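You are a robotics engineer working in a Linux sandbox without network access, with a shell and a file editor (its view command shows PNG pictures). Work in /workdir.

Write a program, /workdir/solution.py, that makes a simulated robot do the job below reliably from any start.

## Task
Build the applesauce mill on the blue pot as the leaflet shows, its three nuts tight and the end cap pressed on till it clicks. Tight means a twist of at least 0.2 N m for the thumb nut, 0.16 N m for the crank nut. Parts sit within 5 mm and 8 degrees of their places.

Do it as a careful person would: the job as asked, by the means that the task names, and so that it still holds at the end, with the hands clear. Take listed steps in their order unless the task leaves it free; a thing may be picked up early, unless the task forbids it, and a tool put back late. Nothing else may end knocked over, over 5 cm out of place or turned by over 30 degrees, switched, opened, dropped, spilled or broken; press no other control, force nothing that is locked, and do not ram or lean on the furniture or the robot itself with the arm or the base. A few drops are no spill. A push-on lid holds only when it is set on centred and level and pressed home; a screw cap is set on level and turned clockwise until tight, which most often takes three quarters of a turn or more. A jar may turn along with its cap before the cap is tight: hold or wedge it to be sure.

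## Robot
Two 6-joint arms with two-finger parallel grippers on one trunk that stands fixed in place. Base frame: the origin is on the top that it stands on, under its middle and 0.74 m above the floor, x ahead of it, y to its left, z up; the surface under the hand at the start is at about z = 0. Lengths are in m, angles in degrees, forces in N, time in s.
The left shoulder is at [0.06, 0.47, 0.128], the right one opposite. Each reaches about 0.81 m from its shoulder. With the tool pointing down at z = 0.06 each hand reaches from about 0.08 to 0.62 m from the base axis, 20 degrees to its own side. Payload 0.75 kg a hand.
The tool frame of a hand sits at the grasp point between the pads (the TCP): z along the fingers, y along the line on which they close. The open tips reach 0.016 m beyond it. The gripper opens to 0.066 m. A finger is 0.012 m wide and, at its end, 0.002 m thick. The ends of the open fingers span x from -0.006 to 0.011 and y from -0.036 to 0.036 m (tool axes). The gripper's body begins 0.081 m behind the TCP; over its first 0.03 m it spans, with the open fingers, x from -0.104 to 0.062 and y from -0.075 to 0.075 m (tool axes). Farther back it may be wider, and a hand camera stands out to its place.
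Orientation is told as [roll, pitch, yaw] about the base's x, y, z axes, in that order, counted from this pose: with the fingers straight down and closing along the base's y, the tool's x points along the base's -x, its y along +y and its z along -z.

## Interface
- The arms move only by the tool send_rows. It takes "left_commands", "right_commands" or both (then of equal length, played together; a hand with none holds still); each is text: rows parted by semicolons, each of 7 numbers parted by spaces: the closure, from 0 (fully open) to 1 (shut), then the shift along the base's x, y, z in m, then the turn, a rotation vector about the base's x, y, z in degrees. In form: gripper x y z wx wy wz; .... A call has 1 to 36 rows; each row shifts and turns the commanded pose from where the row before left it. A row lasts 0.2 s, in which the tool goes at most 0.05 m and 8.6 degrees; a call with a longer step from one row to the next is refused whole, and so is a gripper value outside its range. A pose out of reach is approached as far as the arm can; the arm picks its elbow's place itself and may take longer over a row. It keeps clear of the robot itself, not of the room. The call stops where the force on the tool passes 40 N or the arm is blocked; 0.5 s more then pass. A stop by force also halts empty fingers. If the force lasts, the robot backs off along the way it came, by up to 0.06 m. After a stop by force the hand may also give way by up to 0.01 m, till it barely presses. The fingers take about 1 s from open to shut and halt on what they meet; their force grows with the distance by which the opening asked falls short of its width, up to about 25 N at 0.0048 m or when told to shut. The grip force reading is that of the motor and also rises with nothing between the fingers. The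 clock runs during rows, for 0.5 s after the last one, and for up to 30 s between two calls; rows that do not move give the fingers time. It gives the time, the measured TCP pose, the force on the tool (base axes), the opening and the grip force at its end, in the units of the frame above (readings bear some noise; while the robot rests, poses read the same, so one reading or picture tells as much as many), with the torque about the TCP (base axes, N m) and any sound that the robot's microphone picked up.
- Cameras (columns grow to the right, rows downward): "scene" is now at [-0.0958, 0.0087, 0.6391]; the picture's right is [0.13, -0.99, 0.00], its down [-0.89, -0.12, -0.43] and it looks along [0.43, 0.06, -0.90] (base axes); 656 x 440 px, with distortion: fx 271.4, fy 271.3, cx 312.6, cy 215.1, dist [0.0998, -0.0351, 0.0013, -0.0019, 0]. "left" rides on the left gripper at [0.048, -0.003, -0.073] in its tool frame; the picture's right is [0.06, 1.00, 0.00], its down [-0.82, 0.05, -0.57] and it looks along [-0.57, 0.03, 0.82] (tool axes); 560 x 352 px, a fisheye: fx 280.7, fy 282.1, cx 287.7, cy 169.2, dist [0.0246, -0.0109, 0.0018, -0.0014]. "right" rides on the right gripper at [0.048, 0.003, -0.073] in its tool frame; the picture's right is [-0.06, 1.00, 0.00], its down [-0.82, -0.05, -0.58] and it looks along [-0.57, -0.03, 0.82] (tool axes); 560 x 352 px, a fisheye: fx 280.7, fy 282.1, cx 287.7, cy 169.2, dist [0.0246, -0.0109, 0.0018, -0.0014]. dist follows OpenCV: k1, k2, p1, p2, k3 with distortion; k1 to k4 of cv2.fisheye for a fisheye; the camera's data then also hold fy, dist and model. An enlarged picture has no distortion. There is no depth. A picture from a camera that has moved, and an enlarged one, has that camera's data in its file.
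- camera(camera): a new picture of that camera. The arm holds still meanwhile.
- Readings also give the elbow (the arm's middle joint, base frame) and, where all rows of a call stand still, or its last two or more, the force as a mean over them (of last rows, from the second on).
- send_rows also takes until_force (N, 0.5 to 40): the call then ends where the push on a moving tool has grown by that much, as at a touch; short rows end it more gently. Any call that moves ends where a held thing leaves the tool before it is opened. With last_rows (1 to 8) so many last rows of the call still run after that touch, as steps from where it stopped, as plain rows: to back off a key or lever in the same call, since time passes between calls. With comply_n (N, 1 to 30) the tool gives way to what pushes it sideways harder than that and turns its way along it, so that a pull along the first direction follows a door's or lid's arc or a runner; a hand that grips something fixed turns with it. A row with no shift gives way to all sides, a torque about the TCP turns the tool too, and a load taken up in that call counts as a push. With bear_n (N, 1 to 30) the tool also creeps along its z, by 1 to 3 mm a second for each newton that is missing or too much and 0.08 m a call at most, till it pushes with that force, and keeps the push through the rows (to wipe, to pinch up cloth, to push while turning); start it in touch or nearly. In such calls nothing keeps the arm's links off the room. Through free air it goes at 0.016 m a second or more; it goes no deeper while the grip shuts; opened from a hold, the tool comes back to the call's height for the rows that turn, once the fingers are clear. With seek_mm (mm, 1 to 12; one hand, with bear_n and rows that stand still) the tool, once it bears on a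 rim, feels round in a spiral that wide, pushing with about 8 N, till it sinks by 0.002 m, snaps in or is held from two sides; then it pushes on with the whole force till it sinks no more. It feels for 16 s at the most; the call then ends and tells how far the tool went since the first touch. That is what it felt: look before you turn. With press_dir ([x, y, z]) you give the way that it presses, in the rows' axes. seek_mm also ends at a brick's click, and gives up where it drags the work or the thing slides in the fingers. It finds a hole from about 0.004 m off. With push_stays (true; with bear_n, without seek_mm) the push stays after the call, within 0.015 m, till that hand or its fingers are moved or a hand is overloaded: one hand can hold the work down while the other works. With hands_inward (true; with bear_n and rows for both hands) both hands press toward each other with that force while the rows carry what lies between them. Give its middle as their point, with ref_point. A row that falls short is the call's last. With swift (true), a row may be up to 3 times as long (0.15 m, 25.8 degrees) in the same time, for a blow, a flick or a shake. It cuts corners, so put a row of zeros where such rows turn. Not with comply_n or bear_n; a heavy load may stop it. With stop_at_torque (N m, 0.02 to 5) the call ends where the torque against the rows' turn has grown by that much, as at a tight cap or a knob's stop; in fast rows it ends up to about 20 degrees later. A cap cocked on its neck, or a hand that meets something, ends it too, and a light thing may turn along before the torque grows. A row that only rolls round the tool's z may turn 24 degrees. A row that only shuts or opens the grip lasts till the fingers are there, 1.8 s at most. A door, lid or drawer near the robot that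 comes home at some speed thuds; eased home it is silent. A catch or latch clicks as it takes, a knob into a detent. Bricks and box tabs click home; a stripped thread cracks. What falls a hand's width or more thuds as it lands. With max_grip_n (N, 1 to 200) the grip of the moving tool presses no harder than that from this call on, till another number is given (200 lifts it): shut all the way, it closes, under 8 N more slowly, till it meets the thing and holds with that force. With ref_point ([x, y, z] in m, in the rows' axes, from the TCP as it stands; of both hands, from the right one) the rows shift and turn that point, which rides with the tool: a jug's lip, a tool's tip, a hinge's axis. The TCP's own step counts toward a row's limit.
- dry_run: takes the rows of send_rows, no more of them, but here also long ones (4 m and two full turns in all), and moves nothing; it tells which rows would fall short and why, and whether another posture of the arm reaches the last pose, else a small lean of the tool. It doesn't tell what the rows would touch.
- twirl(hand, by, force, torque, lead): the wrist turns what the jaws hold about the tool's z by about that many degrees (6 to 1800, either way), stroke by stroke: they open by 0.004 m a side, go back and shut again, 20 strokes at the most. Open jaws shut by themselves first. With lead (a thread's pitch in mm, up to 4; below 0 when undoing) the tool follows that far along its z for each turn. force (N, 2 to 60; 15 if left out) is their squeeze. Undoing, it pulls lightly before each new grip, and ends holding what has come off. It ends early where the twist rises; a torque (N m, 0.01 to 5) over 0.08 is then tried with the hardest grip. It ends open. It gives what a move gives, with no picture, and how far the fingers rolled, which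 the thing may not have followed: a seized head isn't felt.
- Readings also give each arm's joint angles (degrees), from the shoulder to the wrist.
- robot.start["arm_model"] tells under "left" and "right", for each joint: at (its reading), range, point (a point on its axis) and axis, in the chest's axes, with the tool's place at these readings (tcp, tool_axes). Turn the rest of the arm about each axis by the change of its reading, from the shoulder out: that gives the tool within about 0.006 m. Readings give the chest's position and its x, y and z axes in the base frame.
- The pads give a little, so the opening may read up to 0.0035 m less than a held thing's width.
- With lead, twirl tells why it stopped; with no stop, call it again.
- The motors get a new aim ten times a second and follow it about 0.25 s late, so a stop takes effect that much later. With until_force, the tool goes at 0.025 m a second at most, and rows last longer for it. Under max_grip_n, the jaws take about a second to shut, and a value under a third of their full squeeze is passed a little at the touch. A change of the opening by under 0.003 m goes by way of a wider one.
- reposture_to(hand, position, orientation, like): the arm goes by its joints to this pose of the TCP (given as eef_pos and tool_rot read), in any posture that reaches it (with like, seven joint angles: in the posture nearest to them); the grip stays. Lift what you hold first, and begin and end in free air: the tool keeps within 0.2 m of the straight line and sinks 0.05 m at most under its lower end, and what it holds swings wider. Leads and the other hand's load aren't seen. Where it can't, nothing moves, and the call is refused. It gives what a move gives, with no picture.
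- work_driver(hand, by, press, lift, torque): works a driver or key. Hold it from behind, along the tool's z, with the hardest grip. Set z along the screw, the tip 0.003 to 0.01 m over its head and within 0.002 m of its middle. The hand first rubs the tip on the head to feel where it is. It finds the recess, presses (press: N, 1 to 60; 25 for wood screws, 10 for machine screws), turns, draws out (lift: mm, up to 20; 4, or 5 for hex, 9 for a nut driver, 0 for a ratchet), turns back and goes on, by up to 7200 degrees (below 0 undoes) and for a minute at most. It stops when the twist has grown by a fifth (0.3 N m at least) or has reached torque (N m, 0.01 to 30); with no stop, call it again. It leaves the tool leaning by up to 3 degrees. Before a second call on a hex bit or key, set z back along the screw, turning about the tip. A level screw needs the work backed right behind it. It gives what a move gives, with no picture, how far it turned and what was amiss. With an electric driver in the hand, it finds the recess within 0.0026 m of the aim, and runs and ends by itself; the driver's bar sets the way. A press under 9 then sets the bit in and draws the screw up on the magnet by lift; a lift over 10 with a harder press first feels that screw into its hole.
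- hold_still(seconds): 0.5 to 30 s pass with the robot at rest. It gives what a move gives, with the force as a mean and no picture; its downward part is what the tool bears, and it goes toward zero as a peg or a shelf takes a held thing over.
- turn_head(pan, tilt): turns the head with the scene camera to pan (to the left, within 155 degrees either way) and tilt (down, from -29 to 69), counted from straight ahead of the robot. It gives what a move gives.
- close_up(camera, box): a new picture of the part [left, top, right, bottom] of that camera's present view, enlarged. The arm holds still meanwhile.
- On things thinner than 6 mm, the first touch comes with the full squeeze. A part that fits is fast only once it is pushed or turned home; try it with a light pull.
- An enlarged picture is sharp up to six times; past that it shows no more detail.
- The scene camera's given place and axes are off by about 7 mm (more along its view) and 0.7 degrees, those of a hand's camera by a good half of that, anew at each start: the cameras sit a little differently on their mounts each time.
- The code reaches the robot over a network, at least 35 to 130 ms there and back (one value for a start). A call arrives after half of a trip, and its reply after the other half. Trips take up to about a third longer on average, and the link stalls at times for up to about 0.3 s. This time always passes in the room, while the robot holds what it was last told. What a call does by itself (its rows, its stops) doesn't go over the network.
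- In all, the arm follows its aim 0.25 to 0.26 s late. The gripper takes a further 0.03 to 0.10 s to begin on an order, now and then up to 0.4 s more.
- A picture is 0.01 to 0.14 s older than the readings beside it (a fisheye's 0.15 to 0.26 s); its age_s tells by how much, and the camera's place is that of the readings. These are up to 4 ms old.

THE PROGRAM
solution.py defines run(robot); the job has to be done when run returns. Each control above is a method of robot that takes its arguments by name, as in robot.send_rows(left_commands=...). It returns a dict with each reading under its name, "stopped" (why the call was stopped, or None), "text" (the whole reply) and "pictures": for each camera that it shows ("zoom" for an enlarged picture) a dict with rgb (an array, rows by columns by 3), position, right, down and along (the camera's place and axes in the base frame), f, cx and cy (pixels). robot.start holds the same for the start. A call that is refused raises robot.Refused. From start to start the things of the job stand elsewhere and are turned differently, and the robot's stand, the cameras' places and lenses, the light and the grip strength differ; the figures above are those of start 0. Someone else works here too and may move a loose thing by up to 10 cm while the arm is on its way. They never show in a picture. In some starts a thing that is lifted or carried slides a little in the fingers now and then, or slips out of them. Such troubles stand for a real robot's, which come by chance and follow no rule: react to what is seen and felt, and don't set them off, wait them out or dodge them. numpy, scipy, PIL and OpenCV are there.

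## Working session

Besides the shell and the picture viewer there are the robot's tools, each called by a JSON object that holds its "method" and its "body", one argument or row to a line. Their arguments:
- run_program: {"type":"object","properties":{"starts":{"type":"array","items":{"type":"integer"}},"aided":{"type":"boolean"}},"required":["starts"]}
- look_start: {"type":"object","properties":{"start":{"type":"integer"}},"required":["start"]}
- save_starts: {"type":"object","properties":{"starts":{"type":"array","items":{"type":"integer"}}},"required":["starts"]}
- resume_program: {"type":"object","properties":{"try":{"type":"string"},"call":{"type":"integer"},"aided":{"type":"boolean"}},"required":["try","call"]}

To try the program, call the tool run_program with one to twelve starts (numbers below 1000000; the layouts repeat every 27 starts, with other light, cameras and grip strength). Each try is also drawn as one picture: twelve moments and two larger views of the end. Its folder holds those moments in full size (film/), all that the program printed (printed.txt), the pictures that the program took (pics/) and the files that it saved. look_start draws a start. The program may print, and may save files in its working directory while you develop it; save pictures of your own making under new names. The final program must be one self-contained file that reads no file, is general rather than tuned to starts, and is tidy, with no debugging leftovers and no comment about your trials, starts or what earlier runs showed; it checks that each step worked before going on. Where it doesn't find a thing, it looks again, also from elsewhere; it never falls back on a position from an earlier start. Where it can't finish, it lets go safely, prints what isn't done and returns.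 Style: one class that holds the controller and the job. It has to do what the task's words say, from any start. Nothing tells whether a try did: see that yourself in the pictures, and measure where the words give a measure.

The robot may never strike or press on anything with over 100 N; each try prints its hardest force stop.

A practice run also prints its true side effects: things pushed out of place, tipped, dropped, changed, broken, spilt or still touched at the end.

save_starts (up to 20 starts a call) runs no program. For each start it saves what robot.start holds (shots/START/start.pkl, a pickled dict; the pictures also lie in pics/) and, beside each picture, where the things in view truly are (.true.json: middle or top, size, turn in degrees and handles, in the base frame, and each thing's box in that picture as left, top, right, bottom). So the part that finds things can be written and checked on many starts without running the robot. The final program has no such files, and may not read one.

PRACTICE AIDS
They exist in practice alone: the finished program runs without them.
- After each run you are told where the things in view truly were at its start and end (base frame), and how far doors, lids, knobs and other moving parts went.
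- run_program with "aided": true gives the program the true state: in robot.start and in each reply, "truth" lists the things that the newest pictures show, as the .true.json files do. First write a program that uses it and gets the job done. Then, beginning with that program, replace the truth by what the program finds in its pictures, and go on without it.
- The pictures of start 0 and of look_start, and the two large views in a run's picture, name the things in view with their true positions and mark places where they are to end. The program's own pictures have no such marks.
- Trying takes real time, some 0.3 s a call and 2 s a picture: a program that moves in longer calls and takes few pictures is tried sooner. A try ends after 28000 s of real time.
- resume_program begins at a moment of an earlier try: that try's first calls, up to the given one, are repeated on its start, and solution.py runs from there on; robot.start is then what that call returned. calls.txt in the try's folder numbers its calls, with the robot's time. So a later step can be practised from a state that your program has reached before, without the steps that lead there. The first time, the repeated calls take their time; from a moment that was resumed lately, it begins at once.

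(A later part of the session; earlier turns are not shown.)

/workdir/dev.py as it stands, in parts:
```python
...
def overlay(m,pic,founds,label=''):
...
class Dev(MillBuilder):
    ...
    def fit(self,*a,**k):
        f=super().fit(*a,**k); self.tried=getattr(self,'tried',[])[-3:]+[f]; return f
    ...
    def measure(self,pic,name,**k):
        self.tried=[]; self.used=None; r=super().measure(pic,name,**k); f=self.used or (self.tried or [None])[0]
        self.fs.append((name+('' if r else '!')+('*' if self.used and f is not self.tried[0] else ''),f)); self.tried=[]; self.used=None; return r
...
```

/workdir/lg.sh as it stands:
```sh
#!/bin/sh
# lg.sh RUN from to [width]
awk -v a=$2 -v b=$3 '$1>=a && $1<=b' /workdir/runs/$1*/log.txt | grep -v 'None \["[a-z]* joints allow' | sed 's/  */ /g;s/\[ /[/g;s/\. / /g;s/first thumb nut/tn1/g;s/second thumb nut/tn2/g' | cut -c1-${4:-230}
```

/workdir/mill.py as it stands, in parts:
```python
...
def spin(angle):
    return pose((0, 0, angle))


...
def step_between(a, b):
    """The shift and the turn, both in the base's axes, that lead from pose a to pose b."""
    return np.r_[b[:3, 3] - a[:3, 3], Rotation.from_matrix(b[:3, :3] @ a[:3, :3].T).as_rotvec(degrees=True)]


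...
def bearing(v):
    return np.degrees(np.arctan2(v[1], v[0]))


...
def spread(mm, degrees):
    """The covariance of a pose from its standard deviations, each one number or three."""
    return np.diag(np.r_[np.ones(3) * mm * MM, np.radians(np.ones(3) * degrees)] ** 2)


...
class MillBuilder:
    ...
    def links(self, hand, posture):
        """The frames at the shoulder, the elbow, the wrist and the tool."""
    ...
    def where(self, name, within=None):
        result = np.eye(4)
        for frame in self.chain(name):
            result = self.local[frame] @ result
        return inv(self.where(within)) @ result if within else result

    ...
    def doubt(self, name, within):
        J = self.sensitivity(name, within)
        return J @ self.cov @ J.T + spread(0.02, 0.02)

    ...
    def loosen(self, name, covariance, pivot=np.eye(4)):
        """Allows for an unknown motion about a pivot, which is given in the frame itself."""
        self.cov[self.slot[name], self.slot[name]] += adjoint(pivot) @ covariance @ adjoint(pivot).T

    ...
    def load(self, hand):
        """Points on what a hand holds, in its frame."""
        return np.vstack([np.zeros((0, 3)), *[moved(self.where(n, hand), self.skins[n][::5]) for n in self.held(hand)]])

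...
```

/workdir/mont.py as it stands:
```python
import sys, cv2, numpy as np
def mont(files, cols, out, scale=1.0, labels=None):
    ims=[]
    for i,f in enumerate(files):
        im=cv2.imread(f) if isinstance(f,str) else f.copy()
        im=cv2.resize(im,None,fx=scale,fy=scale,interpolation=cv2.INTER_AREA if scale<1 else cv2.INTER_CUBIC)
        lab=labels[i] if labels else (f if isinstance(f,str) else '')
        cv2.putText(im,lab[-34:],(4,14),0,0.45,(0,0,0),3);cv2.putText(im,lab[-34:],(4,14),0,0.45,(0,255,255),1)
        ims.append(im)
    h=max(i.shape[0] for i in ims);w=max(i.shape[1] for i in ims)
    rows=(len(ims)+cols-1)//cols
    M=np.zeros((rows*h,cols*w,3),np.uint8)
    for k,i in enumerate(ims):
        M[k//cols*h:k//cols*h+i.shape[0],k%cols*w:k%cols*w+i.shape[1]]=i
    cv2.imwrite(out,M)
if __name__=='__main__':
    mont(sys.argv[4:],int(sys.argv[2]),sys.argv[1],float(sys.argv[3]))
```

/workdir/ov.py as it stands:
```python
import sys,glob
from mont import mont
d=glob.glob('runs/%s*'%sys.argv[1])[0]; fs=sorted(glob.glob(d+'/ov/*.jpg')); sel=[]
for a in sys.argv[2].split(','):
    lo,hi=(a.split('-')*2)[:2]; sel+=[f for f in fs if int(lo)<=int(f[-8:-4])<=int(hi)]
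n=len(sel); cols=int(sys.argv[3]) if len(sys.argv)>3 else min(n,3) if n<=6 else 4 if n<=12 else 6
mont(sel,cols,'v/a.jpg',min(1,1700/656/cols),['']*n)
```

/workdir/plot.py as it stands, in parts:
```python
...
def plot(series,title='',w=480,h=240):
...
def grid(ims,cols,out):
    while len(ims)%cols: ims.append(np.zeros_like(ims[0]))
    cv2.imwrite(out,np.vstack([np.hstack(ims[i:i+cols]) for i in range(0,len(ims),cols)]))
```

```bash
cd /workdir && ./lg.sh 025_start127 588 645 200 | sed -E 's/lead \[[^]]*\] F \[[^]]*\]//; s/ n[0-9]+//g' | grep -vE "TRUE (pot|coll|sie|spr|was|pad)" | cut -c1-140;  python3 ov.py 025_start127 588-645 6
```

```text
588 778 mv l 17 err [-0.7 -1.3 -3 ]  op 0.0232 off [12.6 -1.2 37.9 -0.1 0.6 -0.2]
589 778 PIC 589 left bowl! q0.47 s6.8; collar q0.58 s3.7; bar! q0.14 s1.2; paddle! q0.16 s2.4; spindle q0.54 s1.7; tn2 q0.82 s1.1
589 778 off [16.49 -1.42 36.8 -0.11 0.59 -0.08]
590 779 mv l 2 err [0.4 -2.5 -7.6]  op 0.0232 off [14.1 -0.9 19.3 -0.1 0.8 -0.2]
591 779 PIC 591 scene pot q0.69 s2.2; bowl! q0.19 s2.7; collar! q0.62 s7.9; bar! q0.11 s0.9; paddle! q0.15 s1.0; tn2 q0.56 s3.2
591 779 off [12.9 -0.43 19.8 -0.07 0.78 -0.26]
592 779 PIC 592 left bowl! q0.16 s1.7; collar! q0.27 s1.2; bar! q0.11 s1.0; paddle! q0.20 s3.3; tn2 q0.75 s0.5
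592 779 off [12.67 -0.55 19.71 -0.09 0.65 -0.26]
592 779 LINE tn2 11
593 781 mv l 2 err [0.7 0.2 0.1]  op 0.0232 off [0.1 0.7 21.1 -0.1 0.1 -0.1]
594 782 mv l 1 err [0.6 0.8 0 ]  op 0.0232 off [-0.5 0.9 18 0.1 0.1 0.3]
595 783 mv l 1 err [-0.8 -0.3 -1.2]  op 0.0232 off [-0.1 -0.9 14.8 -0.1 -0.2 0.1]
596 784 mv l 1 err [-0.7 0 0.5]  op 0.0232 off [-0.3 -0.6 15 -0 -0.1 0.1]
597 785 mv l 1 err [0.9 0.1 0.4]  op 0.0232 off [0.5 0.9 13.9 0.2 -0.4 -0 ]
598 786 mv l 1 err [0.9 0.3 0.7]  op 0.0232 off [0.3 1 13.7 0.2 -0.4 -0 ]
599 787 mv l 1 err [-0.7 1.3 1.5]  op 0.0232 off [-1.6 0 14.5 -0.1 0.2 0 ]
600 788 mv l 2 err [-0.9 0.2 1.5]  op 0.0232 off [-0.7 -0.7 11 -0.1 0.1 -0 ]
601 789 mv l 2 err [-0.4 -0.1 4.1]  op 0.0232 off [-0.1 -0.3 10.2 0 -0.1 -0 ]
602 789 PIC 602 left bowl q0.49 s2.3; collar q0.55 s1.8; bar! q0.10 s1.3; paddle q0.45 s1.3; tn2* q0.74 s0.6
602 789 off [4.75 1.13 10.03 -0.74 4.4 1.54]
603 791 mv l 3 err [-0.9 0.9 -4 ]  op 0.0232 off [-1.6 -0.5 14 -0.1 0.9 0.3]
603 791 LINE tn2 10.0
604 792 mv l 1 err [-0.8 1 -4.1]  op 0.0232 off [-1.5 -0.4 15.9 -0.1 0.7 -0.1]
605 793 mv l 1 err [-0.7 0.6 -0.7]  op 0.0232 off [-1.1 -0.4 16.3 -0.1 0.6 -0.1]
606 794 mv l 1 err [0.7 -1 3.4]  op 0.0232 off [1.5 0.2 18.5 0.1 -0.7 -0.1]
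607 795 mv l 1 err [-0.5 0.8 2.3]  op 0.0232 off [-0.9 -0 15.8 0.1 -0.3 0.3]
608 796 mv l 1 err [-0.1 -0.5 2.2]  op 0.0232 off [0.6 -0.2 14.8 0 -0.7 0.2]
609 797 mv l 1 err [-0 -1 0.9]  op 0.0232 off [1 -0.5 12.9 -0 -0.4 -0.2]
610 798 mv l 1 err [0.2 0.8 -0.2]  op 0.0232 off [-0.6 0.6 11.8 0.1 0.2 0.2]
611 799 mv l 2 err [-0.2 -1.1 4.4]  op 0.0232 off [1 -0.6 11.2 -0.1 -0.3 -0.2]
612 799 PIC 612 left bowl q0.73 s2.2; collar q0.74 s2.8; bar q0.88 s4.8; tn2 q0.78 s0.8
612 799 off [8.09 2.65 10.96 -0.38 -0.75 3.87]
613 801 mv l 3 err [1.6 0.1 -6 ]  op 0.0232 off [0.3 1.5 13 0.2 0.8 0 ]
613 801 LINE tn2 11.0
614 802 mv l 2 err [0.4 -0.2 -5.2]  op 0.0232 off [0.1 0.2 15.7 0.1 0.8 -0.4]
615 803 mv l 1 err [0.3 -0.1 0.2]  op 0.0232 off [0.1 0.3 18.2 0.1 0.2 0.1]
616 804 mv l 1 err [-0.6 0.3 -0.3]  op 0.0232 off [-0.5 -0.4 15.6 -0.1 -0.2 0.1]
617 805 mv l 1 err [0.1 -0 1 ]  op 0.0232 off [0.1 0.1 15.5 0.2 -0.3 -0 ]
618 806 mv l 2 err [-0.4 0.9 1.5]  op 0.0232 off [-0.9 0.1 12 -0 -0.1 -0 ]
619 807 mv l 2 err [-0.3 0.5 4.3]  op 0.0232 off [-0.6 0 11.4 -0 -0.3 -0.1]
620 807 PIC 620 left bowl q0.97 s0.4; collar q0.83 s3.3; bar q0.92 s2.0; paddle q0.88 s2.4; tn2 q0.80 s1.4
620 807 off [0.29 -1.22 10.82 -0.25 0.8 2.96]
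621 809 mv l 3 err [-0.9 1.4 0.5]  op 0.0232 off [-1.7 -0.4 19.3 -0.2 0.1 0.2]
622 811 mv l 3 err [0.9 1.9 4.3]  op 0.0232 off [7.2 -6.9 45.4 0.1 -0.4 0.1]
623 811 PIC 623 left bowl q0.86 s2.7; collar q0.72 s1.3; bar q0.85 s2.2; paddle q0.86 s1.6; spindle q0.53 s5.0; tn2 q0.87 s0.9
623 811 off [8.53 -7.04 45.14 0.44 0.37 0.69]
624 813 mv l 2 err [-0.3 0.1 1 ]  op 0.0232 off [11.7 -0.3 28 -0.3 0.2 -0 ]
625 813 PIC 625 scene pot q0.65 s1.5; bowl q0.61 s2.8; collar q0.73 s1.3; bar q0.82 s2.0; paddle q0.79 s2.1; spindle! q0.38 s1.4; tn2 q0.78 
625 813 off [12.4 -0.09 27.89 -0.19 0.11 0.11]
626 813 PIC 626 left bowl q0.80 s1.8; collar q0.66 s1.2; bar q0.90 s1.3; paddle q0.90 s2.1; tn2 q0.78 s0.5
626 813 off [12.03 -0.36 27.74 -0.35 0.22 0.22]
626 813 LINE tn2 10.8
627 815 mv l 2 err [-1.3 -0.8 -4.9]  op 0.0232 off [0.1 -1.6 15.9 -0.1 0.7 0.1]
628 816 mv l 1 err [0.1 0 -1.2]  op 0.0232 off [-0 0.1 16.7 0.1 0.1 0.1]
629 817 mv l 1 err [0.4 -0.2 -0.1]  op 0.0232 off [0.3 0.3 15.7 0.1 -0.1 0 ]
630 818 mv l 2 err [0.5 -0.3 0.7]  op 0.0232 off [0.6 0.4 11.4 0.1 -0.4 -0.1]
631 819 mv l 2 err [0.1 -0.3 4.6]  op 0.0232 off [0.5 -0 11 -0.1 -0.8 -0.1]
632 819 PIC 632 left bowl q0.94 s0.6; collar q0.89 s1.5; bar q0.94 s1.6; paddle q0.87 s1.6; tn2 q0.78 s0.2
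632 819 off [0.27 0.54 10.82 -0.26 -1.19 -3.27]
633 821 mv l 3 err [0.6 1.3 2.7]  op 0.0232 off [-0.7 1 21.5 -0.2 -0.6 -0.2]
633 821 LINE tn2 10.8
634 822 mv l 2 err [0.4 0.7 1.9]  op 0.0232 off [-0.3 0.5 22.7 -0.3 -0.4 -0.3]
635 823 mv l 1 err [0.5 0 1.3]  op 0.0232 off [0.3 0.6 19.2 0.2 -0.2 0.1]
636 824 mv l 1 err [0.3 -0.3 -0.6]  op 0.0232 off [0.4 0.2 15.2 0.2 -0 0 ]
637 825 mv l 2 err [0 -0.4 0.2]  op 0.0232 off [0.3 -0.1 10.4 0.1 0.1 -0 ]
638 826 mv l 2 err [-0.4 -0.2 0.5]  op 0.0232 off [-0 -0.5 5.9 -0.1 -0.1 0 ]
639 826 PIC 639 left pot q0.84 s1.4; bowl q0.88 s0.8; collar q0.79 s1.5; bar q0.91 s2.9; paddle q0.88 s0.7; tn2 q0.75 s1.1
639 826 off [-1.51 -0.62 5.78 -0.53 -0.61 5.96]
641 830 mv l 4 err [0.1 0.2 -2.9]  op 0.0381 off [-1.5 -0.6 5.8 -0.5 -0.6 6 ]
642 830 PIC 642 left pot q0.85 s1.1; bowl q0.91 s1.7; collar q0.87 s0.7; bar q0.90 s1.1; paddle q0.97 s1.9; tn2 q0.66 s0.7
642 830 off [-1.9 -0.54 6 0.05 0.15 6.02]
642 830 TRUE bowl [0.331, 0.142, 0.125] yaw -143.0 tilt 0 [0.074, 0.175] | est [339 148.6 73.4] yaw 37.6 tilt 0.5
642 830 TRUE spindle [0.333, 0.141, 0.139] yaw -28.0 tilt 0 [0.084, 0.193] | est [339.4 147.9 83.4] yaw 62.2 tilt 1.9
642 830 TRUE bar [0.332, 0.142, 0.158] yaw -143.0 tilt 0 [0.153, 0.163] | est [338.4 148.2 153.4] yaw 36.6 tilt 0.5
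642 830 TRUE tn1 [0.404, 0.196, 0.17] yaw 154.0 tilt 0 [0.163, 0.177] | est [409.7 203.1 163.9] yaw -67.5 tilt 0.5
642 830 TRUE tn1 [0.259, 0.089, 0.176] yaw -174.0 tilt 0 [0.169, 0.183] | est [409.7 203.1 163.9] yaw -67.5 tilt 0.5
642 830 SAVE tighten tn2 wall 960
643 832 roll -150 to -148 T 0.01 lead [0 -0.6 0.2 -0.1 -0.4 -0.8] 0.0405
644 832 PIC 644 left pot! q0.81 s6.3; bowl q0.70 s3.3; collar q0.85 s2.8; bar q0.83 s3.8; tn2 q0.66 s0.7
645 834 mv l 3 err [-0.7 -0.3 2.3]  op 0.0405
```

View /workdir/v/a.jpg

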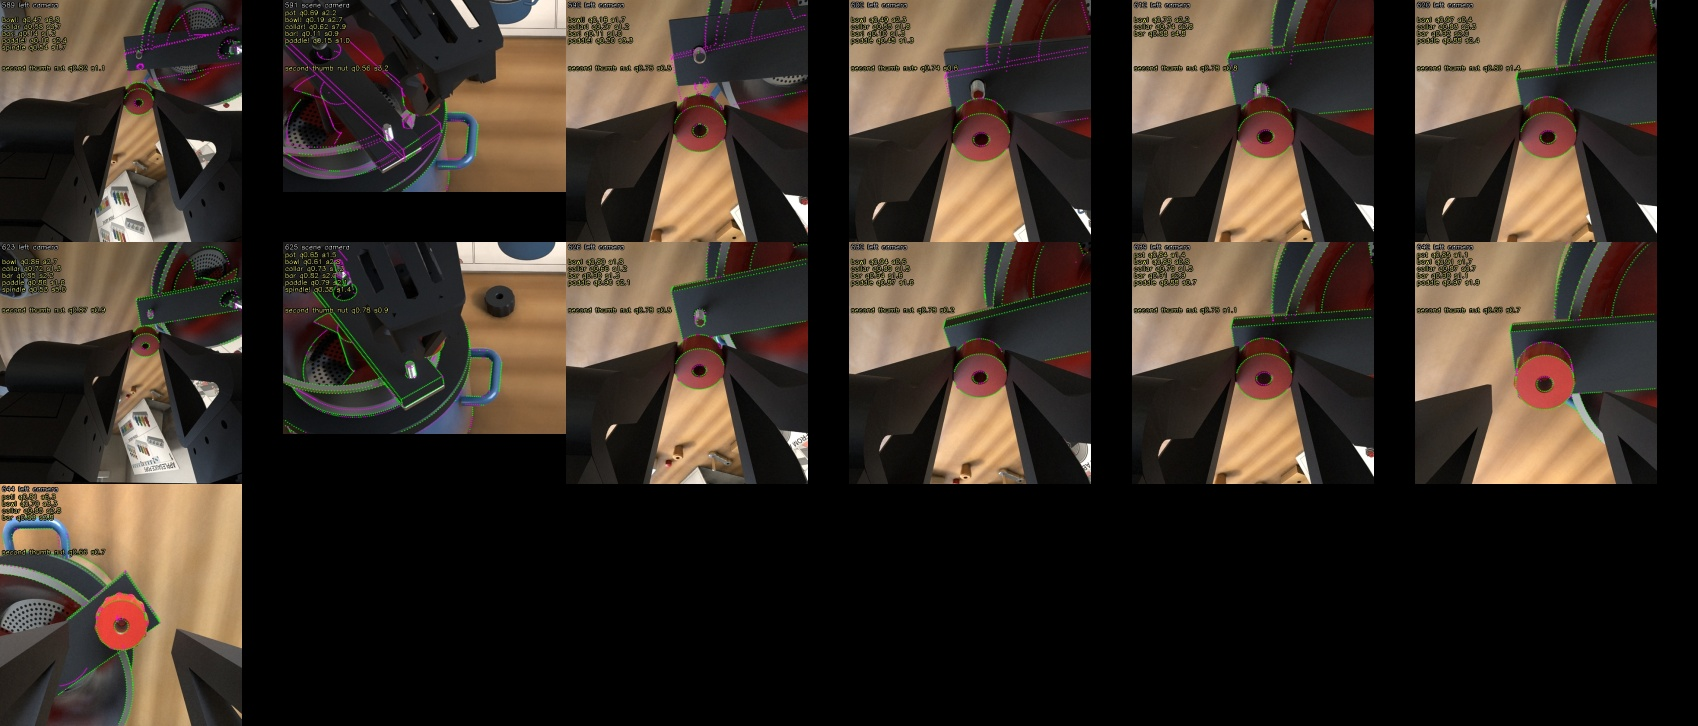

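```bash
cd /workdir && cat plot.py | head -30; cat > an3.py <<'EOF'
import pickle,glob,numpy as np
np.set_printoptions(precision=2,suppress=True,linewidth=200)
def loadm(d):
    f=open(d+'/moves.pkl','rb'); out=[]
    try:
        while 1: out.append(pickle.load(f))
    except EOFError: return out
if __name__=='__main__':
  for d in sorted(glob.glob('runs/025*')):
    M=loadm(d)
    for h in ('left','right'):
        R=[m for m in M if m[1]==h and m[8] and m[4]]
        s=''
        for j in (0,1,2,4):
            raw=np.array([m[6][j]-m[7][j] for m in R]); mv=np.array([m[7][j]-m[3][j] for m in R]); short=np.array([len(m[4])<=5 for m in R])
            up=short&(mv>.15); dn=short&(mv<-.15)
            if up.sum()>2 and dn.sum()>2: s+=' | j%d +%.2f(%.2f) %.2f(%.2f)'%(j,np.median(raw[up]),raw[up].std(),np.median(raw[dn]),raw[dn].std())
        print(d[-3:],h[0],len(R),s)
EOF
python3 an3.py
```

```text
import numpy as np, cv2
COL=[(200,0,0),(0,0,220),(0,150,0),(150,0,150),(0,150,200),(0,0,0)]
def plot(series,title='',w=480,h=240):
    im=np.full((h,w,3),255,np.uint8)
    series=[(np.arange(len(s)),np.asarray(s)) if not isinstance(s,tuple) else s for s in series]
    x0=min(np.min(s[0]) for s in series);x1=max(np.max(s[0]) for s in series);y0=min(np.min(s[1]) for s in series);y1=max(np.max(s[1]) for s in series)+1e-9
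    for (x,y),c in zip(series,COL):
        P=np.c_[(np.asarray(x)-x0)/(x1-x0)*(w-50)+45,(y1-np.asarray(y))/(y1-y0)*(h-30)+20].astype(np.int32)
        cv2.polylines(im,[P],False,c,1,cv2.LINE_AA)
        for p in P: cv2.circle(im,tuple(map(int,p)),1,c,-1)
    cv2.putText(im,title,(150,12),0,.45,(0,0,0));cv2.putText(im,'%.2f'%y1,(0,24),0,.4,(0,0,0));cv2.putText(im,'%.2f'%y0,(0,h-8),0,.4,(0,0,0))
    return im
def grid(ims,cols,out):
    while len(ims)%cols: ims.append(np.zeros_like(ims[0]))
    cv2.imwrite(out,np.vstack([np.hstack(ims[i:i+cols]) for i in range(0,len(ims),cols)]))
126 l 119  | j0 +0.23(0.15) -0.08(0.13) | j1 +-0.25(0.27) -2.13(0.32) | j2 +0.06(0.35) -0.75(0.32) | j4 +0.29(0.27) -0.09(0.27)
126 r 37  | j0 +0.15(0.14) -0.05(0.08) | j1 +-0.04(0.18) -2.04(0.33) | j2 +-0.29(0.26) -1.12(0.47) | j4 +0.43(0.29) 0.19(0.30)
127 l 213  | j0 +0.13(0.19) -0.18(0.14) | j1 +-0.22(0.17) -2.16(0.48) | j2 +-0.09(0.30) -1.01(0.25) | j4 +0.33(0.21) 0.01(0.27)
127 r 50  | j0 +0.03(0.23) -0.23(0.24) | j1 +-0.20(0.41) -2.65(0.67) | j2 +0.16(0.28) -0.68(0.23) | j4 +0.09(0.12) -0.20(0.21)
128 l 356  | j0 +0.24(0.14) -0.01(0.18) | j1 +0.36(0.59) -1.66(0.56) | j2 +-1.53(1.01) -2.54(1.18) | j4 +0.91(0.71) 0.42(0.62)
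128 r 101  | j0 +0.09(0.16) 0.01(0.16) | j1 +-0.31(0.21) -2.68(0.43) | j2 +0.45(0.33) -0.19(0.27) | j4 +-0.10(0.23) -0.41(0.29)
129 l 47  | j0 +0.17(0.14) -0.12(0.10) | j1 +-0.23(0.23) -2.46(0.34) | j2 +-0.20(0.26) -0.93(0.35) | j4 +0.24(0.19) -0.07(0.22)
129 r 25  | j1 +-0.22(0.34) -2.95(0.16) | j2 +0.08(0.18) -0.51(0.03)
```

```bash
cd /workdir && cat > an4.py <<'EOF'
from an3 import *; from plot import *
ims=[]
for d in ('runs/025_start128','runs/025_start127'):
    R=[m for m in loadm(d) if m[1]=='left' and m[8] and m[4]]; n=np.array([m[0] for m in R])
    for j in (1,2,4):
        raw=np.array([m[6][j]-m[7][j] for m in R]); mv=np.array([m[7][j]-m[3][j] for m in R])
        ims.append(plot([(n[mv>.1],raw[mv>.1]),(n[mv<-.1],raw[mv<-.1])],'%s j%d'%(d[-3:],j)))
grid(ims,3,'v/a.jpg')
EOF
python3 an4.py
```

```text
(no output)
```

View /workdir/v/a.jpg

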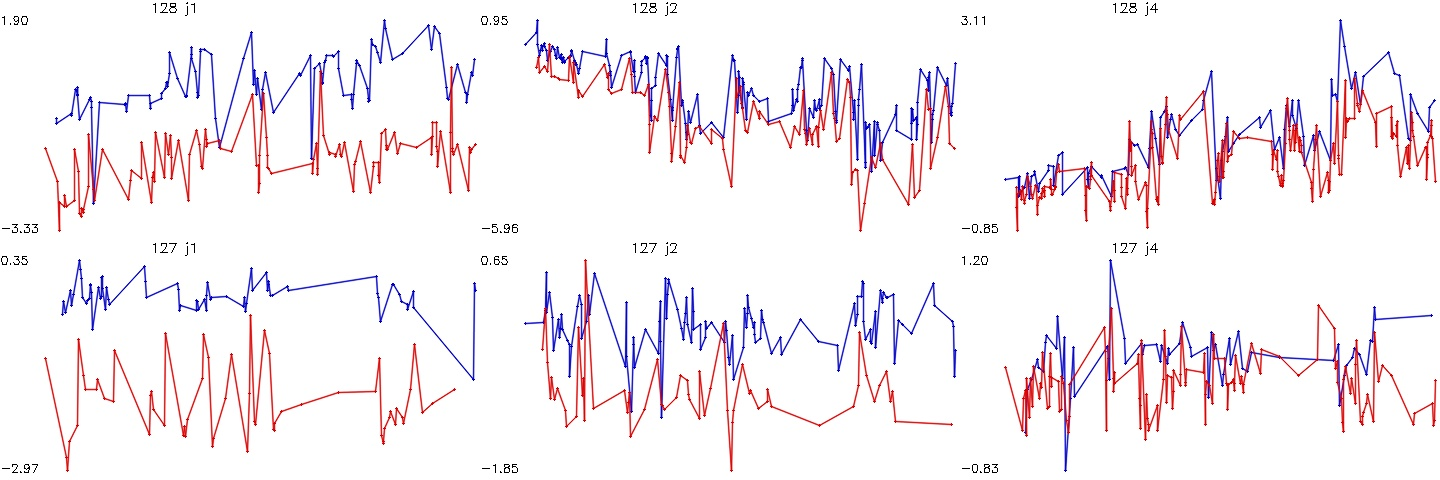

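```bash
cd /workdir && grep -B1 reposture runs/025_start128/calls.txt | head; cat > an4.py <<'EOF'
from an3 import *; from plot import *
from dev import load
m0=load('025_start127','before_collar')
ims=[]
for j in (1,2,4):
  for sel in ([('126','left')],[('127','left')],[('129','left')],[('126','right'),('127','right'),('129','right')]):
    R=[m for d,h in sel for m in loadm('runs/025_start'+d) if m[1]==h and m[8] and m[4] and not set(m[9])&{'bowl','collar'}]
    raw=np.array([m[6][j]-m[7][j] for m in R])
    mv=np.array([m[7][j]-m[3][j] if len(m[4])<=5 else (m[4][-1][j]-m[4][-2][j])/10 for m in R])
    def g(m):
        f=m0.links(m[1],m[7]); d=np.array([np.cos(np.radians(m[7][0])),np.sin(np.radians(m[7][0])),0])
        return ((f[2][:3,3]*.65+f[3][:3,3]*.35)-f[[0,0,1,0,2][j]][:3,3])@d
    x=np.array([g(m) for m in R]); u=mv>.15; d=mv<-.15
    ims.append(plot([(np.sort(x[k]),raw[k][np.argsort(x[k])]) for k in (u,d)],'%s j%d x %.2f..%.2f'%(sel[0],j,x.min(),x.max()),w=420))
    print(j,sel[0],[np.polyfit(x[k],raw[k],1) for k in (u,d)])
grid(ims,4,'v/a.jpg')
EOF
python3 an4.py
```

```text
1 1.1 s reposture_to
--
3 6.9 s send_rows
4 7.7 s reposture_to
1 ('126', 'left') [array([-1.8 ,  0.57]), array([-5.48,  0.15])]
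1 ('127', 'left') [array([-0.71,  0.07]), array([-4.69, -0.1 ])]
1 ('129', 'left') [array([-1.77,  0.52]), array([-4.29, -0.3 ])]
1 ('126', 'right') [array([-2.21,  0.74]), array([-5.56,  0.13])]
2 ('126', 'left') [array([-2.51,  0.7 ]), array([-3.66,  0.3 ])]
2 ('127', 'left') [array([-1.73,  0.39]), array([ 0.52, -1.11])]
2 ('129', 'left') [array([-3.21,  0.84]), array([ 1.09, -0.96])]
2 ('126', 'right') [array([ 0.46, -0.14]), array([ 0.75, -1.05])]
4 ('126', 'left') [array([23.59,  0.16]), array([ 6.39, -0.11])]
4 ('127', 'left') [array([-8.83,  0.28]), array([ 2.51, -0.01])]
4 ('129', 'left') [array([-108.5 ,    0.35]), array([-3.89, -0.06])]
4 ('126', 'right') [array([-2.1 ,  0.26]), array([-6.1 , -0.08])]
```

View /workdir/v/a.jpg

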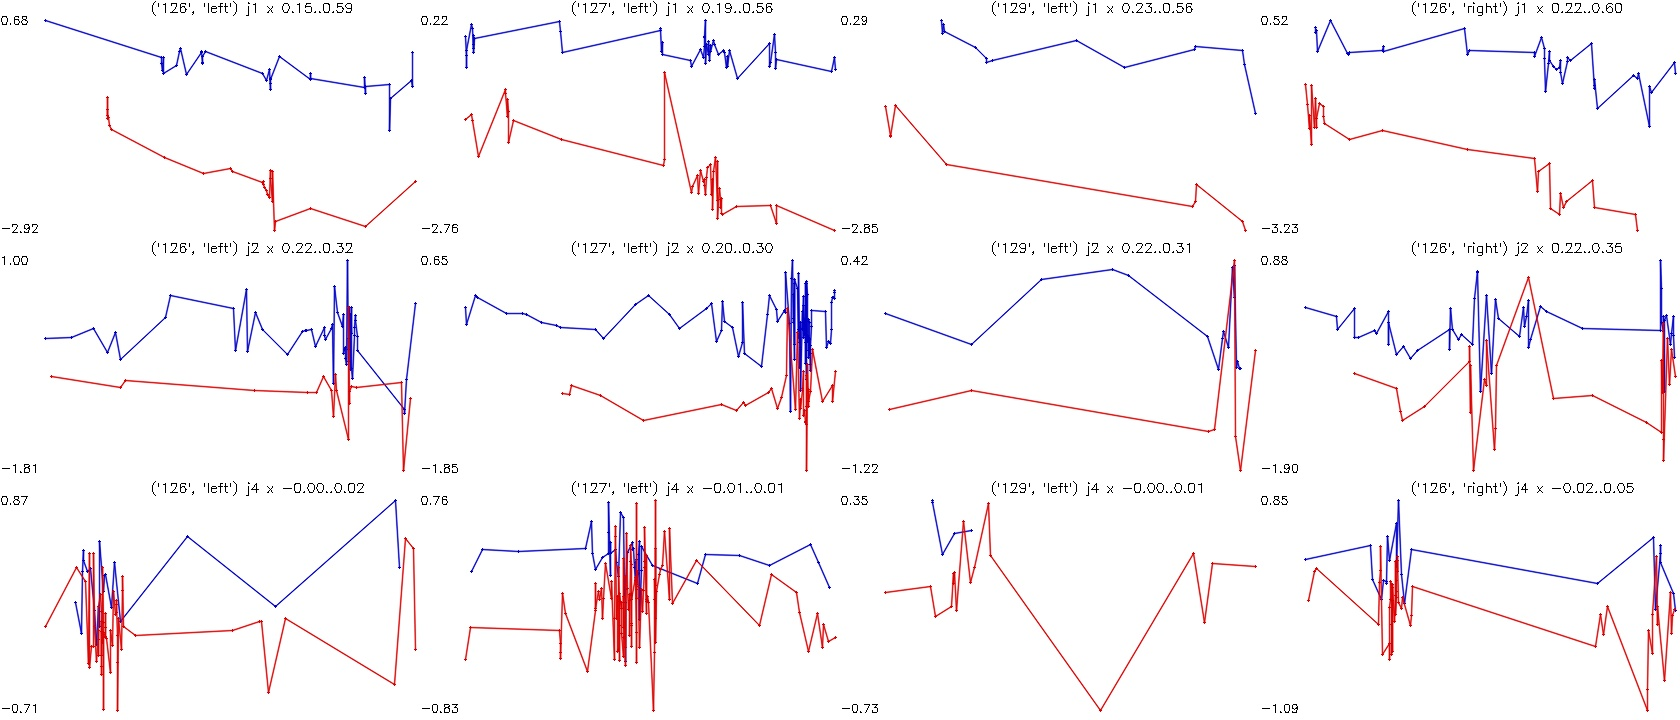

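```bash
cd /workdir && cat > an4.py <<'EOF'
from an3 import *
from dev import *
m0=load('025_start127','before_collar')
R=[m for d in ('126','127','128','129') for m in loadm('runs/025_start'+d) if m[8] and m[4] and not set(m[9])&{'bowl','collar'}]
e=np.array([m[7][2] for m in R]); raw=np.array([m[6]-m[7] for m in R]); mv=np.array([m[7]-m[3] for m in R]); n=np.array([m[0] for m in R])
for a,b in zip([15,22,26,30,34,38,44,50,60,80],[22,26,30,34,38,44,50,60,80,160]):
    k=(e>=a)&(e<b)
    if k.any(): print(a,b,k.sum(),'j2 up',np.percentile(raw[k&(mv[:,2]>.15),2],[10,50,90]) if (k&(mv[:,2]>.15)).any() else '','dn',np.percentile(raw[k&(mv[:,2]<-.15),2],[10,50,90]),'j4',np.median(raw[k,4]).round(2),'n',np.percentile(n[k],[10,90]))
R=[m for m in loadm('runs/025_start128') if m[1]=='left' and m[8] and m[4] and m[7][2]>60]
print([(m[0],round(float((m[6]-m[7])[2]),1)) for m in R][::3])
EOF
python3 an4.py
```

```text
15 22 10 j2 up [-2.11 -2.11 -2.11] dn [-4.15 -3.52 -1.35] j4 1.13 n [335.2 922. ]
22 26 16 j2 up [-3.8  -2.35 -1.94] dn [-5.29 -4.64 -3.11] j4 1.6 n [ 356.5 1087. ]
26 30 26 j2 up [-2.91 -2.29 -1.68] dn [-3.16 -1.49  0.41] j4 0.55 n [ 144.5 1022.5]
30 34 47 j2 up [-2.61 -2.04 -0.92] dn [-3.54 -2.41 -0.47] j4 0.91 n [ 315.2 1029.4]
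34 38 61 j2 up [-2.99 -1.93 -0.76] dn [-3.41 -2.8  -1.3 ] j4 0.88 n [ 187. 1044.]
38 44 42 j2 up [-2.05 -0.79  0.14] dn [-2.9  -0.71  0.02] j4 0.15 n [ 39.1 789.7]
44 50 55 j2 up [-2.14 -0.24  0.13] dn [-2.74 -1.22 -0.01] j4 0.16 n [ 137.8 1029. ]
50 60 104 j2 up [-1.98 -0.42  0.44] dn [-2.46 -0.92 -0.2 ] j4 0.2 n [142.9 923.6]
60 80 258 j2 up [-0.6  -0.11  0.3 ] dn [-1.41 -0.84 -0.04] j4 0.04 n [142.4 907.6]
80 160 253 j2 up [-0.34 -0.    0.49] dn [-1.2  -0.71 -0.02] j4 -0.02 n [ 73.2 894.8]
[(3, 0.1), (52, 0.1), (64, -0.1), (67, -0.5), (91, -0.3), (95, 0.0), (101, -0.3), (106, -0.3), (112, -0.3), (115, -0.4), (126, -0.3), (132, -0.3), (135, 0.0), (165, -0.1), (230, -0.0), (233, -1.0), (273, -1.3), (298, -0.1), (328, -1.4), (331, -0.4), (342, -0.2), (347, -0.3), (399, -0.6), (403, -0.8), (428, -0.3), (434, 0.1), (587, -0.4), (591, -0.7), (595, -1.0), (780, -0.3), (783, -0.8), (888, -0.3), (911, -0.5), (914, -1.1), (946, -0.5), (1134, -1.4), (1137, -0.8), (1184, -1.2), (1188, -1.0), (1209, -0.5)]
```

```bash
cd /workdir; cat > lo.sh <<'EOF'
#!/bin/sh
# lo.sh RUN from to: compact log
/workdir/lg.sh $1 $2 $3 400 | sed -E 's/lead \[[^]]*\] F \[[^],]*, [^],]*, ([^]]*)\]/F\1/; s/ n[0-9]+//g; s/^([0-9]+) [0-9]+ /\1 /; s/PIC [0-9]+ //; s/ q0\./ ./g' | grep -vE "TRUE" | cut -c1-${4:-150}
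EOF
chmod +x lo.sh; ./lo.sh 025_start128 791 844 | grep -vE "mv l 1 "; ./lg.sh 025_start128 844 844 | grep -E "TRUE (spin|bar|bush)"; ./lo.sh 025_start128 45 66| grep -vE "mv l 1 "; python3 ov.py 025_start128 46-62,791-839 6
```

```text
791 left bowl .81 s3.2; bar .81 s1.1; paddle .87 s2.2; spindle .50 s0.5; tn1 .69 s1.2; bush .79 s0.7
791 off [18.3 -9.47 54.31 0.68 0.96 -0.15]
791 LINE bush 39
792 mv l 3 err [-0 -0.6 -0.8] F-7.8 op 0.0246 off [-0.6 0.1 48.2 -0.2 0.2 -0.2]
795 mv l 2 err [-0.3 0.1 -1.3] F5.2 op 0.0246 off [0.4 0.3 33.3 0.3 -0.6 0.3]
796 mv l 2 err [0.5 0.6 -2.2] F4.8 op 0.0246 off [0.7 -0.5 26.1 0.4 -0.6 0.2]
797 mv l 2 err [-0.2 -0.7 -1.5] F5.6 op 0.0246 off [-0.4 0.5 15.6 0.3 -0.6 0.1]
798 mv l 2 err [0.5 -0.1 -1.2] F5.6 op 0.0246 off [0 -0.4 8.8 0.2 -0.7 0 ]
799 left bowl .86 s1.1; bar .87 s1.2; paddle .88 s3.6; spindle .55 s0.6; tn1 .95 s1.0; bush .82 s0.6
799 off [-0.1 -0.28 8.94 -0.26 -0.37 1.22]
799 LINE bush 10
800 mv l 2 err [0.6 -0.5 -3.9] F-6.6 op 0.0246 off [-0.4 -0.2 16.1 0.5 -0.7 0.3]
804 mv l 2 err [0.3 -0.2 1.5] F4.5 op 0.0246 off [-0.4 -0.3 11.6 -0.2 0.2 0.2]
805 mv l 2 err [1.2 0.1 1.9] F10.6 op 0.0246 off [-0.4 -1.3 8.5 -0.1 0.6 0.4]
806 mv l 2 err [1.7 -0.5 9 ] F15.9 op 0.0246 off [-1.4 -1.7 8.5 -0.4 1.1 0.3]
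807 left bowl .85 s1.1; bar .86 s1.3; paddle .88 s3.5; spindle .57 s0.5; bush .82 s0.3
807 off [-1.32 -2.17 8.79 -0.21 1.23 0.37]
808 mv l 3 err [0.2 0.9 2.2] F-6.4 op 0.0246 off [0.6 -0.6 19 -0.3 0.5 0.1]
808 LINE bush 8.8
812 mv l 2 err [-0 -0.4 -0.1] F4.7 op 0.0246 off [-0.4 0.2 9 0.1 0 0 ]
813 mv l 2 err [-0.2 -0.7 3.8] F4.3 op 0.0246 off [-0.6 0.4 7.8 0.1 -0.1 -0 ]
814 left bowl .87 s1.6; bar .87 s3.6; paddle .83 s3.5; spindle .50 s1.4; bush .82 s0.2
814 off [-0.4 -0.16 7.7 0.27 -0.13 0.09]
815 mv l 2 err [-0 -0.6 1 ] F-7.3 op 0.0246 off [-0.5 0.3 16.7 0.2 -0.1 -0.3]
815 LINE bush 7.7
822 mv l 2 err [0.3 0.9 3.9] F1.4 op 0.0246 off [0.5 -0.7 8.7 -0 0.5 0.2]
823 left bowl .86 s1.0; bar .91 s1.2; paddle .85 s3.5; spindle .53 s1.0; tn1 .93 s2.2; bush .83 s0.2
823 off [0.69 -1.77 8.94 0.09 0.73 3.13]
824 mv l 3 err [-0.7 1.9 6.4] F-6.6 op 0.0246 off [1.8 -0 23.3 -0.3 0.7 0 ]
824 LINE bush 8.9
826 mv l 2 err [1.6 -1.1 -0.3] F-2.5 op 0.0246 off [-1.4 -1.4 15.6 -0.2 -0 -0.1]
830 mv l 2 err [0 -0 5.1] F8.9 op 0.0246 off [-0.3 -0.3 8.7 -0.5 0.7 0.3]
831 left bowl .88 s1.5; bar .85 s1.2; paddle .91 s3.4; spindle .62 s0.7; bush .82 s0.1
831 off [0.18 -0.3 8.96 -0.31 0.67 -2.6 ]
832 mv l 3 err [-0.6 0.3 -3.3] F-5.8 op 0.0246 off [0.4 0.5 13.6 -0 0 0.2]
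832 LINE bush 9.0
836 mv l 2 err [-0.3 0.6 -0.4] F4.7 op 0.0246 off [0.6 0 8.5 -0.1 0.2 -0.1]
837 mv l 2 err [-1 0.1 -1 ] F6.1 op 0.0246 off [0.3 0.8 2.5 -0.2 0.2 -0.1]
838 mv l 2 err [-1.1 0.2 5.2] F14.8 op 0.0246 off [0.3 0.8 2.2 -0.3 0.7 0.1]
839 left bowl .80 s0.9; bar .87 s1.3; paddle .85 s3.2; spindle .52 s1.7; bush .85 s0.2
839 off [-1.07 0.33 2.43 -0.43 0.62 6.08]
841 mv l 4 err [-1.4 0.5 -1.3] F-6.2 op 0.0397 off [-1.1 0.3 2.4 -0.4 0.6 6.1]
842 left bowl .76 s6.0; bar .85 s2.5; paddle .88 s2.1; spindle .52 s0.8; bush .74 s1.9
842 off [-0.7 0.07 1.7 -0.92 -2.07 6.02]
843 mv l 19 err [-1.2 5.7 8.9] F4.8 op 0.0397 off [-0.7 0.1 1.7 -0.9 -2.1 6 ]
844 scene pot .77 s2.3; bowl .80 s4.2; collar .84 s3.1; bar .92 s1.3; paddle .63 s1.9; spindle .66 s2.7; tn1 .63 s1.2; tn2 .67 s1.2; bush* .88 s1.2
844 off [-0.33 1.47 0.75 -0.32 -0.15 5.99]
844 SAVE before crank wall 1359
844 PICK crank right tilt 0
844 1116 TRUE spindle [0.375, 0.071, 0.139] yaw -14.0 tilt 0 [0.084, 0.193] | est [378.5 70.6 83.9] yaw 76.4 tilt 0.3
844 1116 TRUE bar [0.375, 0.072, 0.158] yaw -89.0 tilt 0 [0.153, 0.163] | est [378.4 71.1 153.9] yaw 91.4 tilt 0.3
844 1116 TRUE bush [0.375, 0.071, 0.163] yaw -110.0 tilt 0 [0.154, 0.172] | est [378.3 70.4 154.4] yaw 112.3 tilt 0.3
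45 mv l 11 err [0.1 1.8 4.9] F0.1 op 0.0273 off [-7.7 -7 41 -0.3 -0.3 0.1]
46 left pot .82 s2.0; collar .70 s1.4
46 off [-6.46 -7.37 39.96 -0.82 -0.27 -0.03]
47 mv l 2 err [0.6 0.5 4.1] F1.4 op 0.0273 off [0.8 0 26.5 -0.5 -0.1 0.1]
48 scene pot .76 s3.3; collar .73 s2.3
48 off [1.1 -0.26 26.27 -0.12 0.2 -0.66]
49 left pot .80 s1.7; collar .68 s0.8
49 off [1.11 -0.32 25.67 -0.1 0.21 -0.65]
49 LINE collar 6
50 mv l 2 err [0.6 0.5 0.7] F1.4 op 0.0273 off [0.7 0.4 16.5 0.1 -0.1 -0.1]
53 mv l 2 err [0.1 0.2 2.6] F2.6 op 0.0273 off [0 0.1 10.5 -0.4 -0 -0.1]
54 mv l 2 err [-0.4 0.1 4.3] F2.6 op 0.0273 off [-0.3 0.1 10 -0.3 -0.1 -0 ]
55 left pot .75 s1.0; collar .68 s0.3
55 off [-0.66 -0.62 10.64 -0.22 -0.05 -0.08]
56 mv l 3 err [-0.3 -0.1 -2.1] F-5.7 op 0.0273 off [-0.4 0.1 16.4 0.2 -0 -0.1]
56 LINE collar 10.6
60 mv l 2 err [-0.1 0.2 0.4] F1.0 op 0.0273 off [0.1 0.3 11.6 -0.1 -0.4 -0.1]
61 mv l 2 err [0.5 0.9 4.3] F3.4 op 0.0273 off [1 0.5 10.9 -0.2 -0.3 0.1]
62 left collar .68 s0.3
62 off [0.82 0.9 10.82 -0.18 -0.23 0.19]
63 mv l 3 err [-0.4 -0.4 0.1] F-5.4 op 0.0273 off [-0.5 -0.2 18.8 0.1 -0.1 0 ]
63 LINE collar 10.8
```

View /workdir/v/a.jpg

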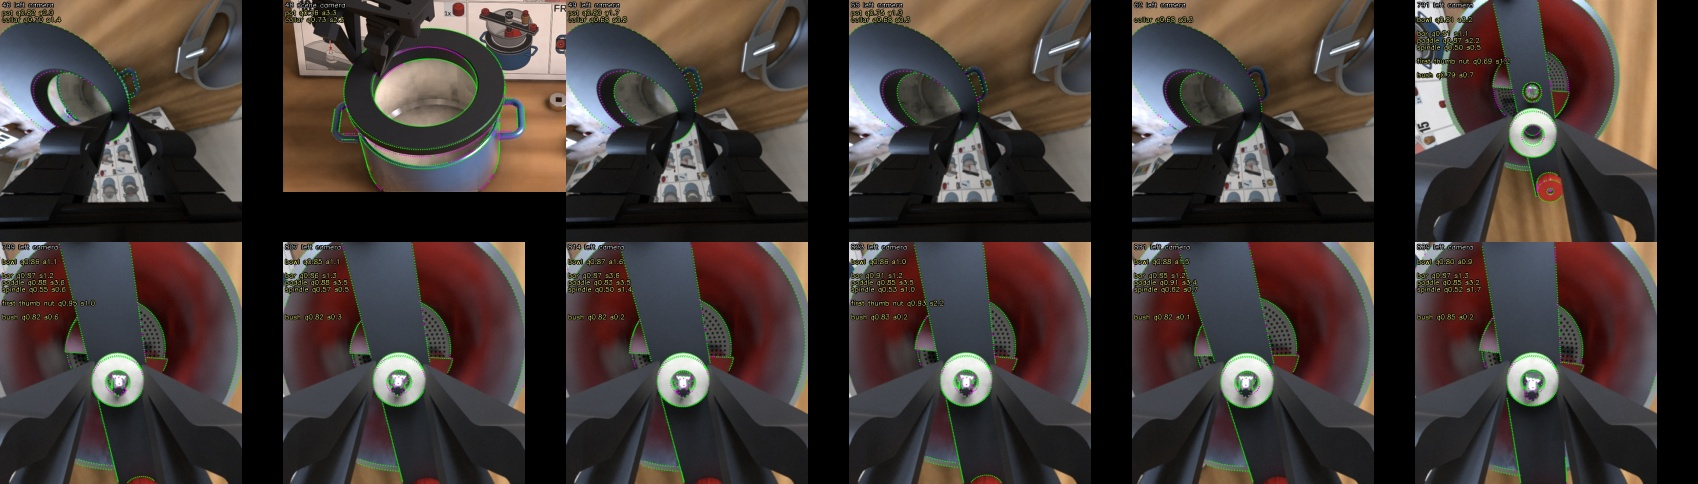

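```bash
cd /workdir && cat > t1.py <<'EOF'
from dev import *
from mont import mont
ims=[]
for n in (889,945,948,952,956,1090):
    m=load('025_start128',n); p=m.pic; c=p['camera']; fs=[]
    m.loosen('crank',spread((1,1,2),(2,8,8)))
    for k in ('bowl','bar','crank'):
        fs.append((k,m.fit(p,k,m.where(k,c),m.doubt(k,c)))); m.measure(p,k)
    T=m.where('crank','bar'); T=spin(-bearing(T[:,0]))@T
    print(n,c,step_between(np.eye(4),T)*[1e3,1e3,1e3,1,1,1],fs[-1][1]['quality'])
    cv2.imwrite('v/t%d.jpg'%n,overlay(m,p,fs,str(n))); ims.append('v/t%d.jpg'%n)
mont(ims,3,'v/a.jpg',.7,['']*6)
EOF
OMP_NUM_THREADS=1 python3 t1.py
```

```text
889 scene camera [-0.68 -1.55 21.48  0.77  8.49 -0.06] 0.68232256
945 left camera [ 0.75 -0.6  18.19  0.09  9.28 -0.01] 0.5533241
948 right camera [ 2.3  -0.78 21.66  0.37  8.89 -0.03] 0.68429315
952 right camera [ 1.8  -1.11 19.96  0.17  8.09 -0.01] 0.7637029
956 left camera [ 1.76 -2.64 17.88  0.74  9.87 -0.06] 0.5882495
1090 left camera [ 1.08  1.23 15.61  0.91  2.75 -0.02] 0.94366086
```

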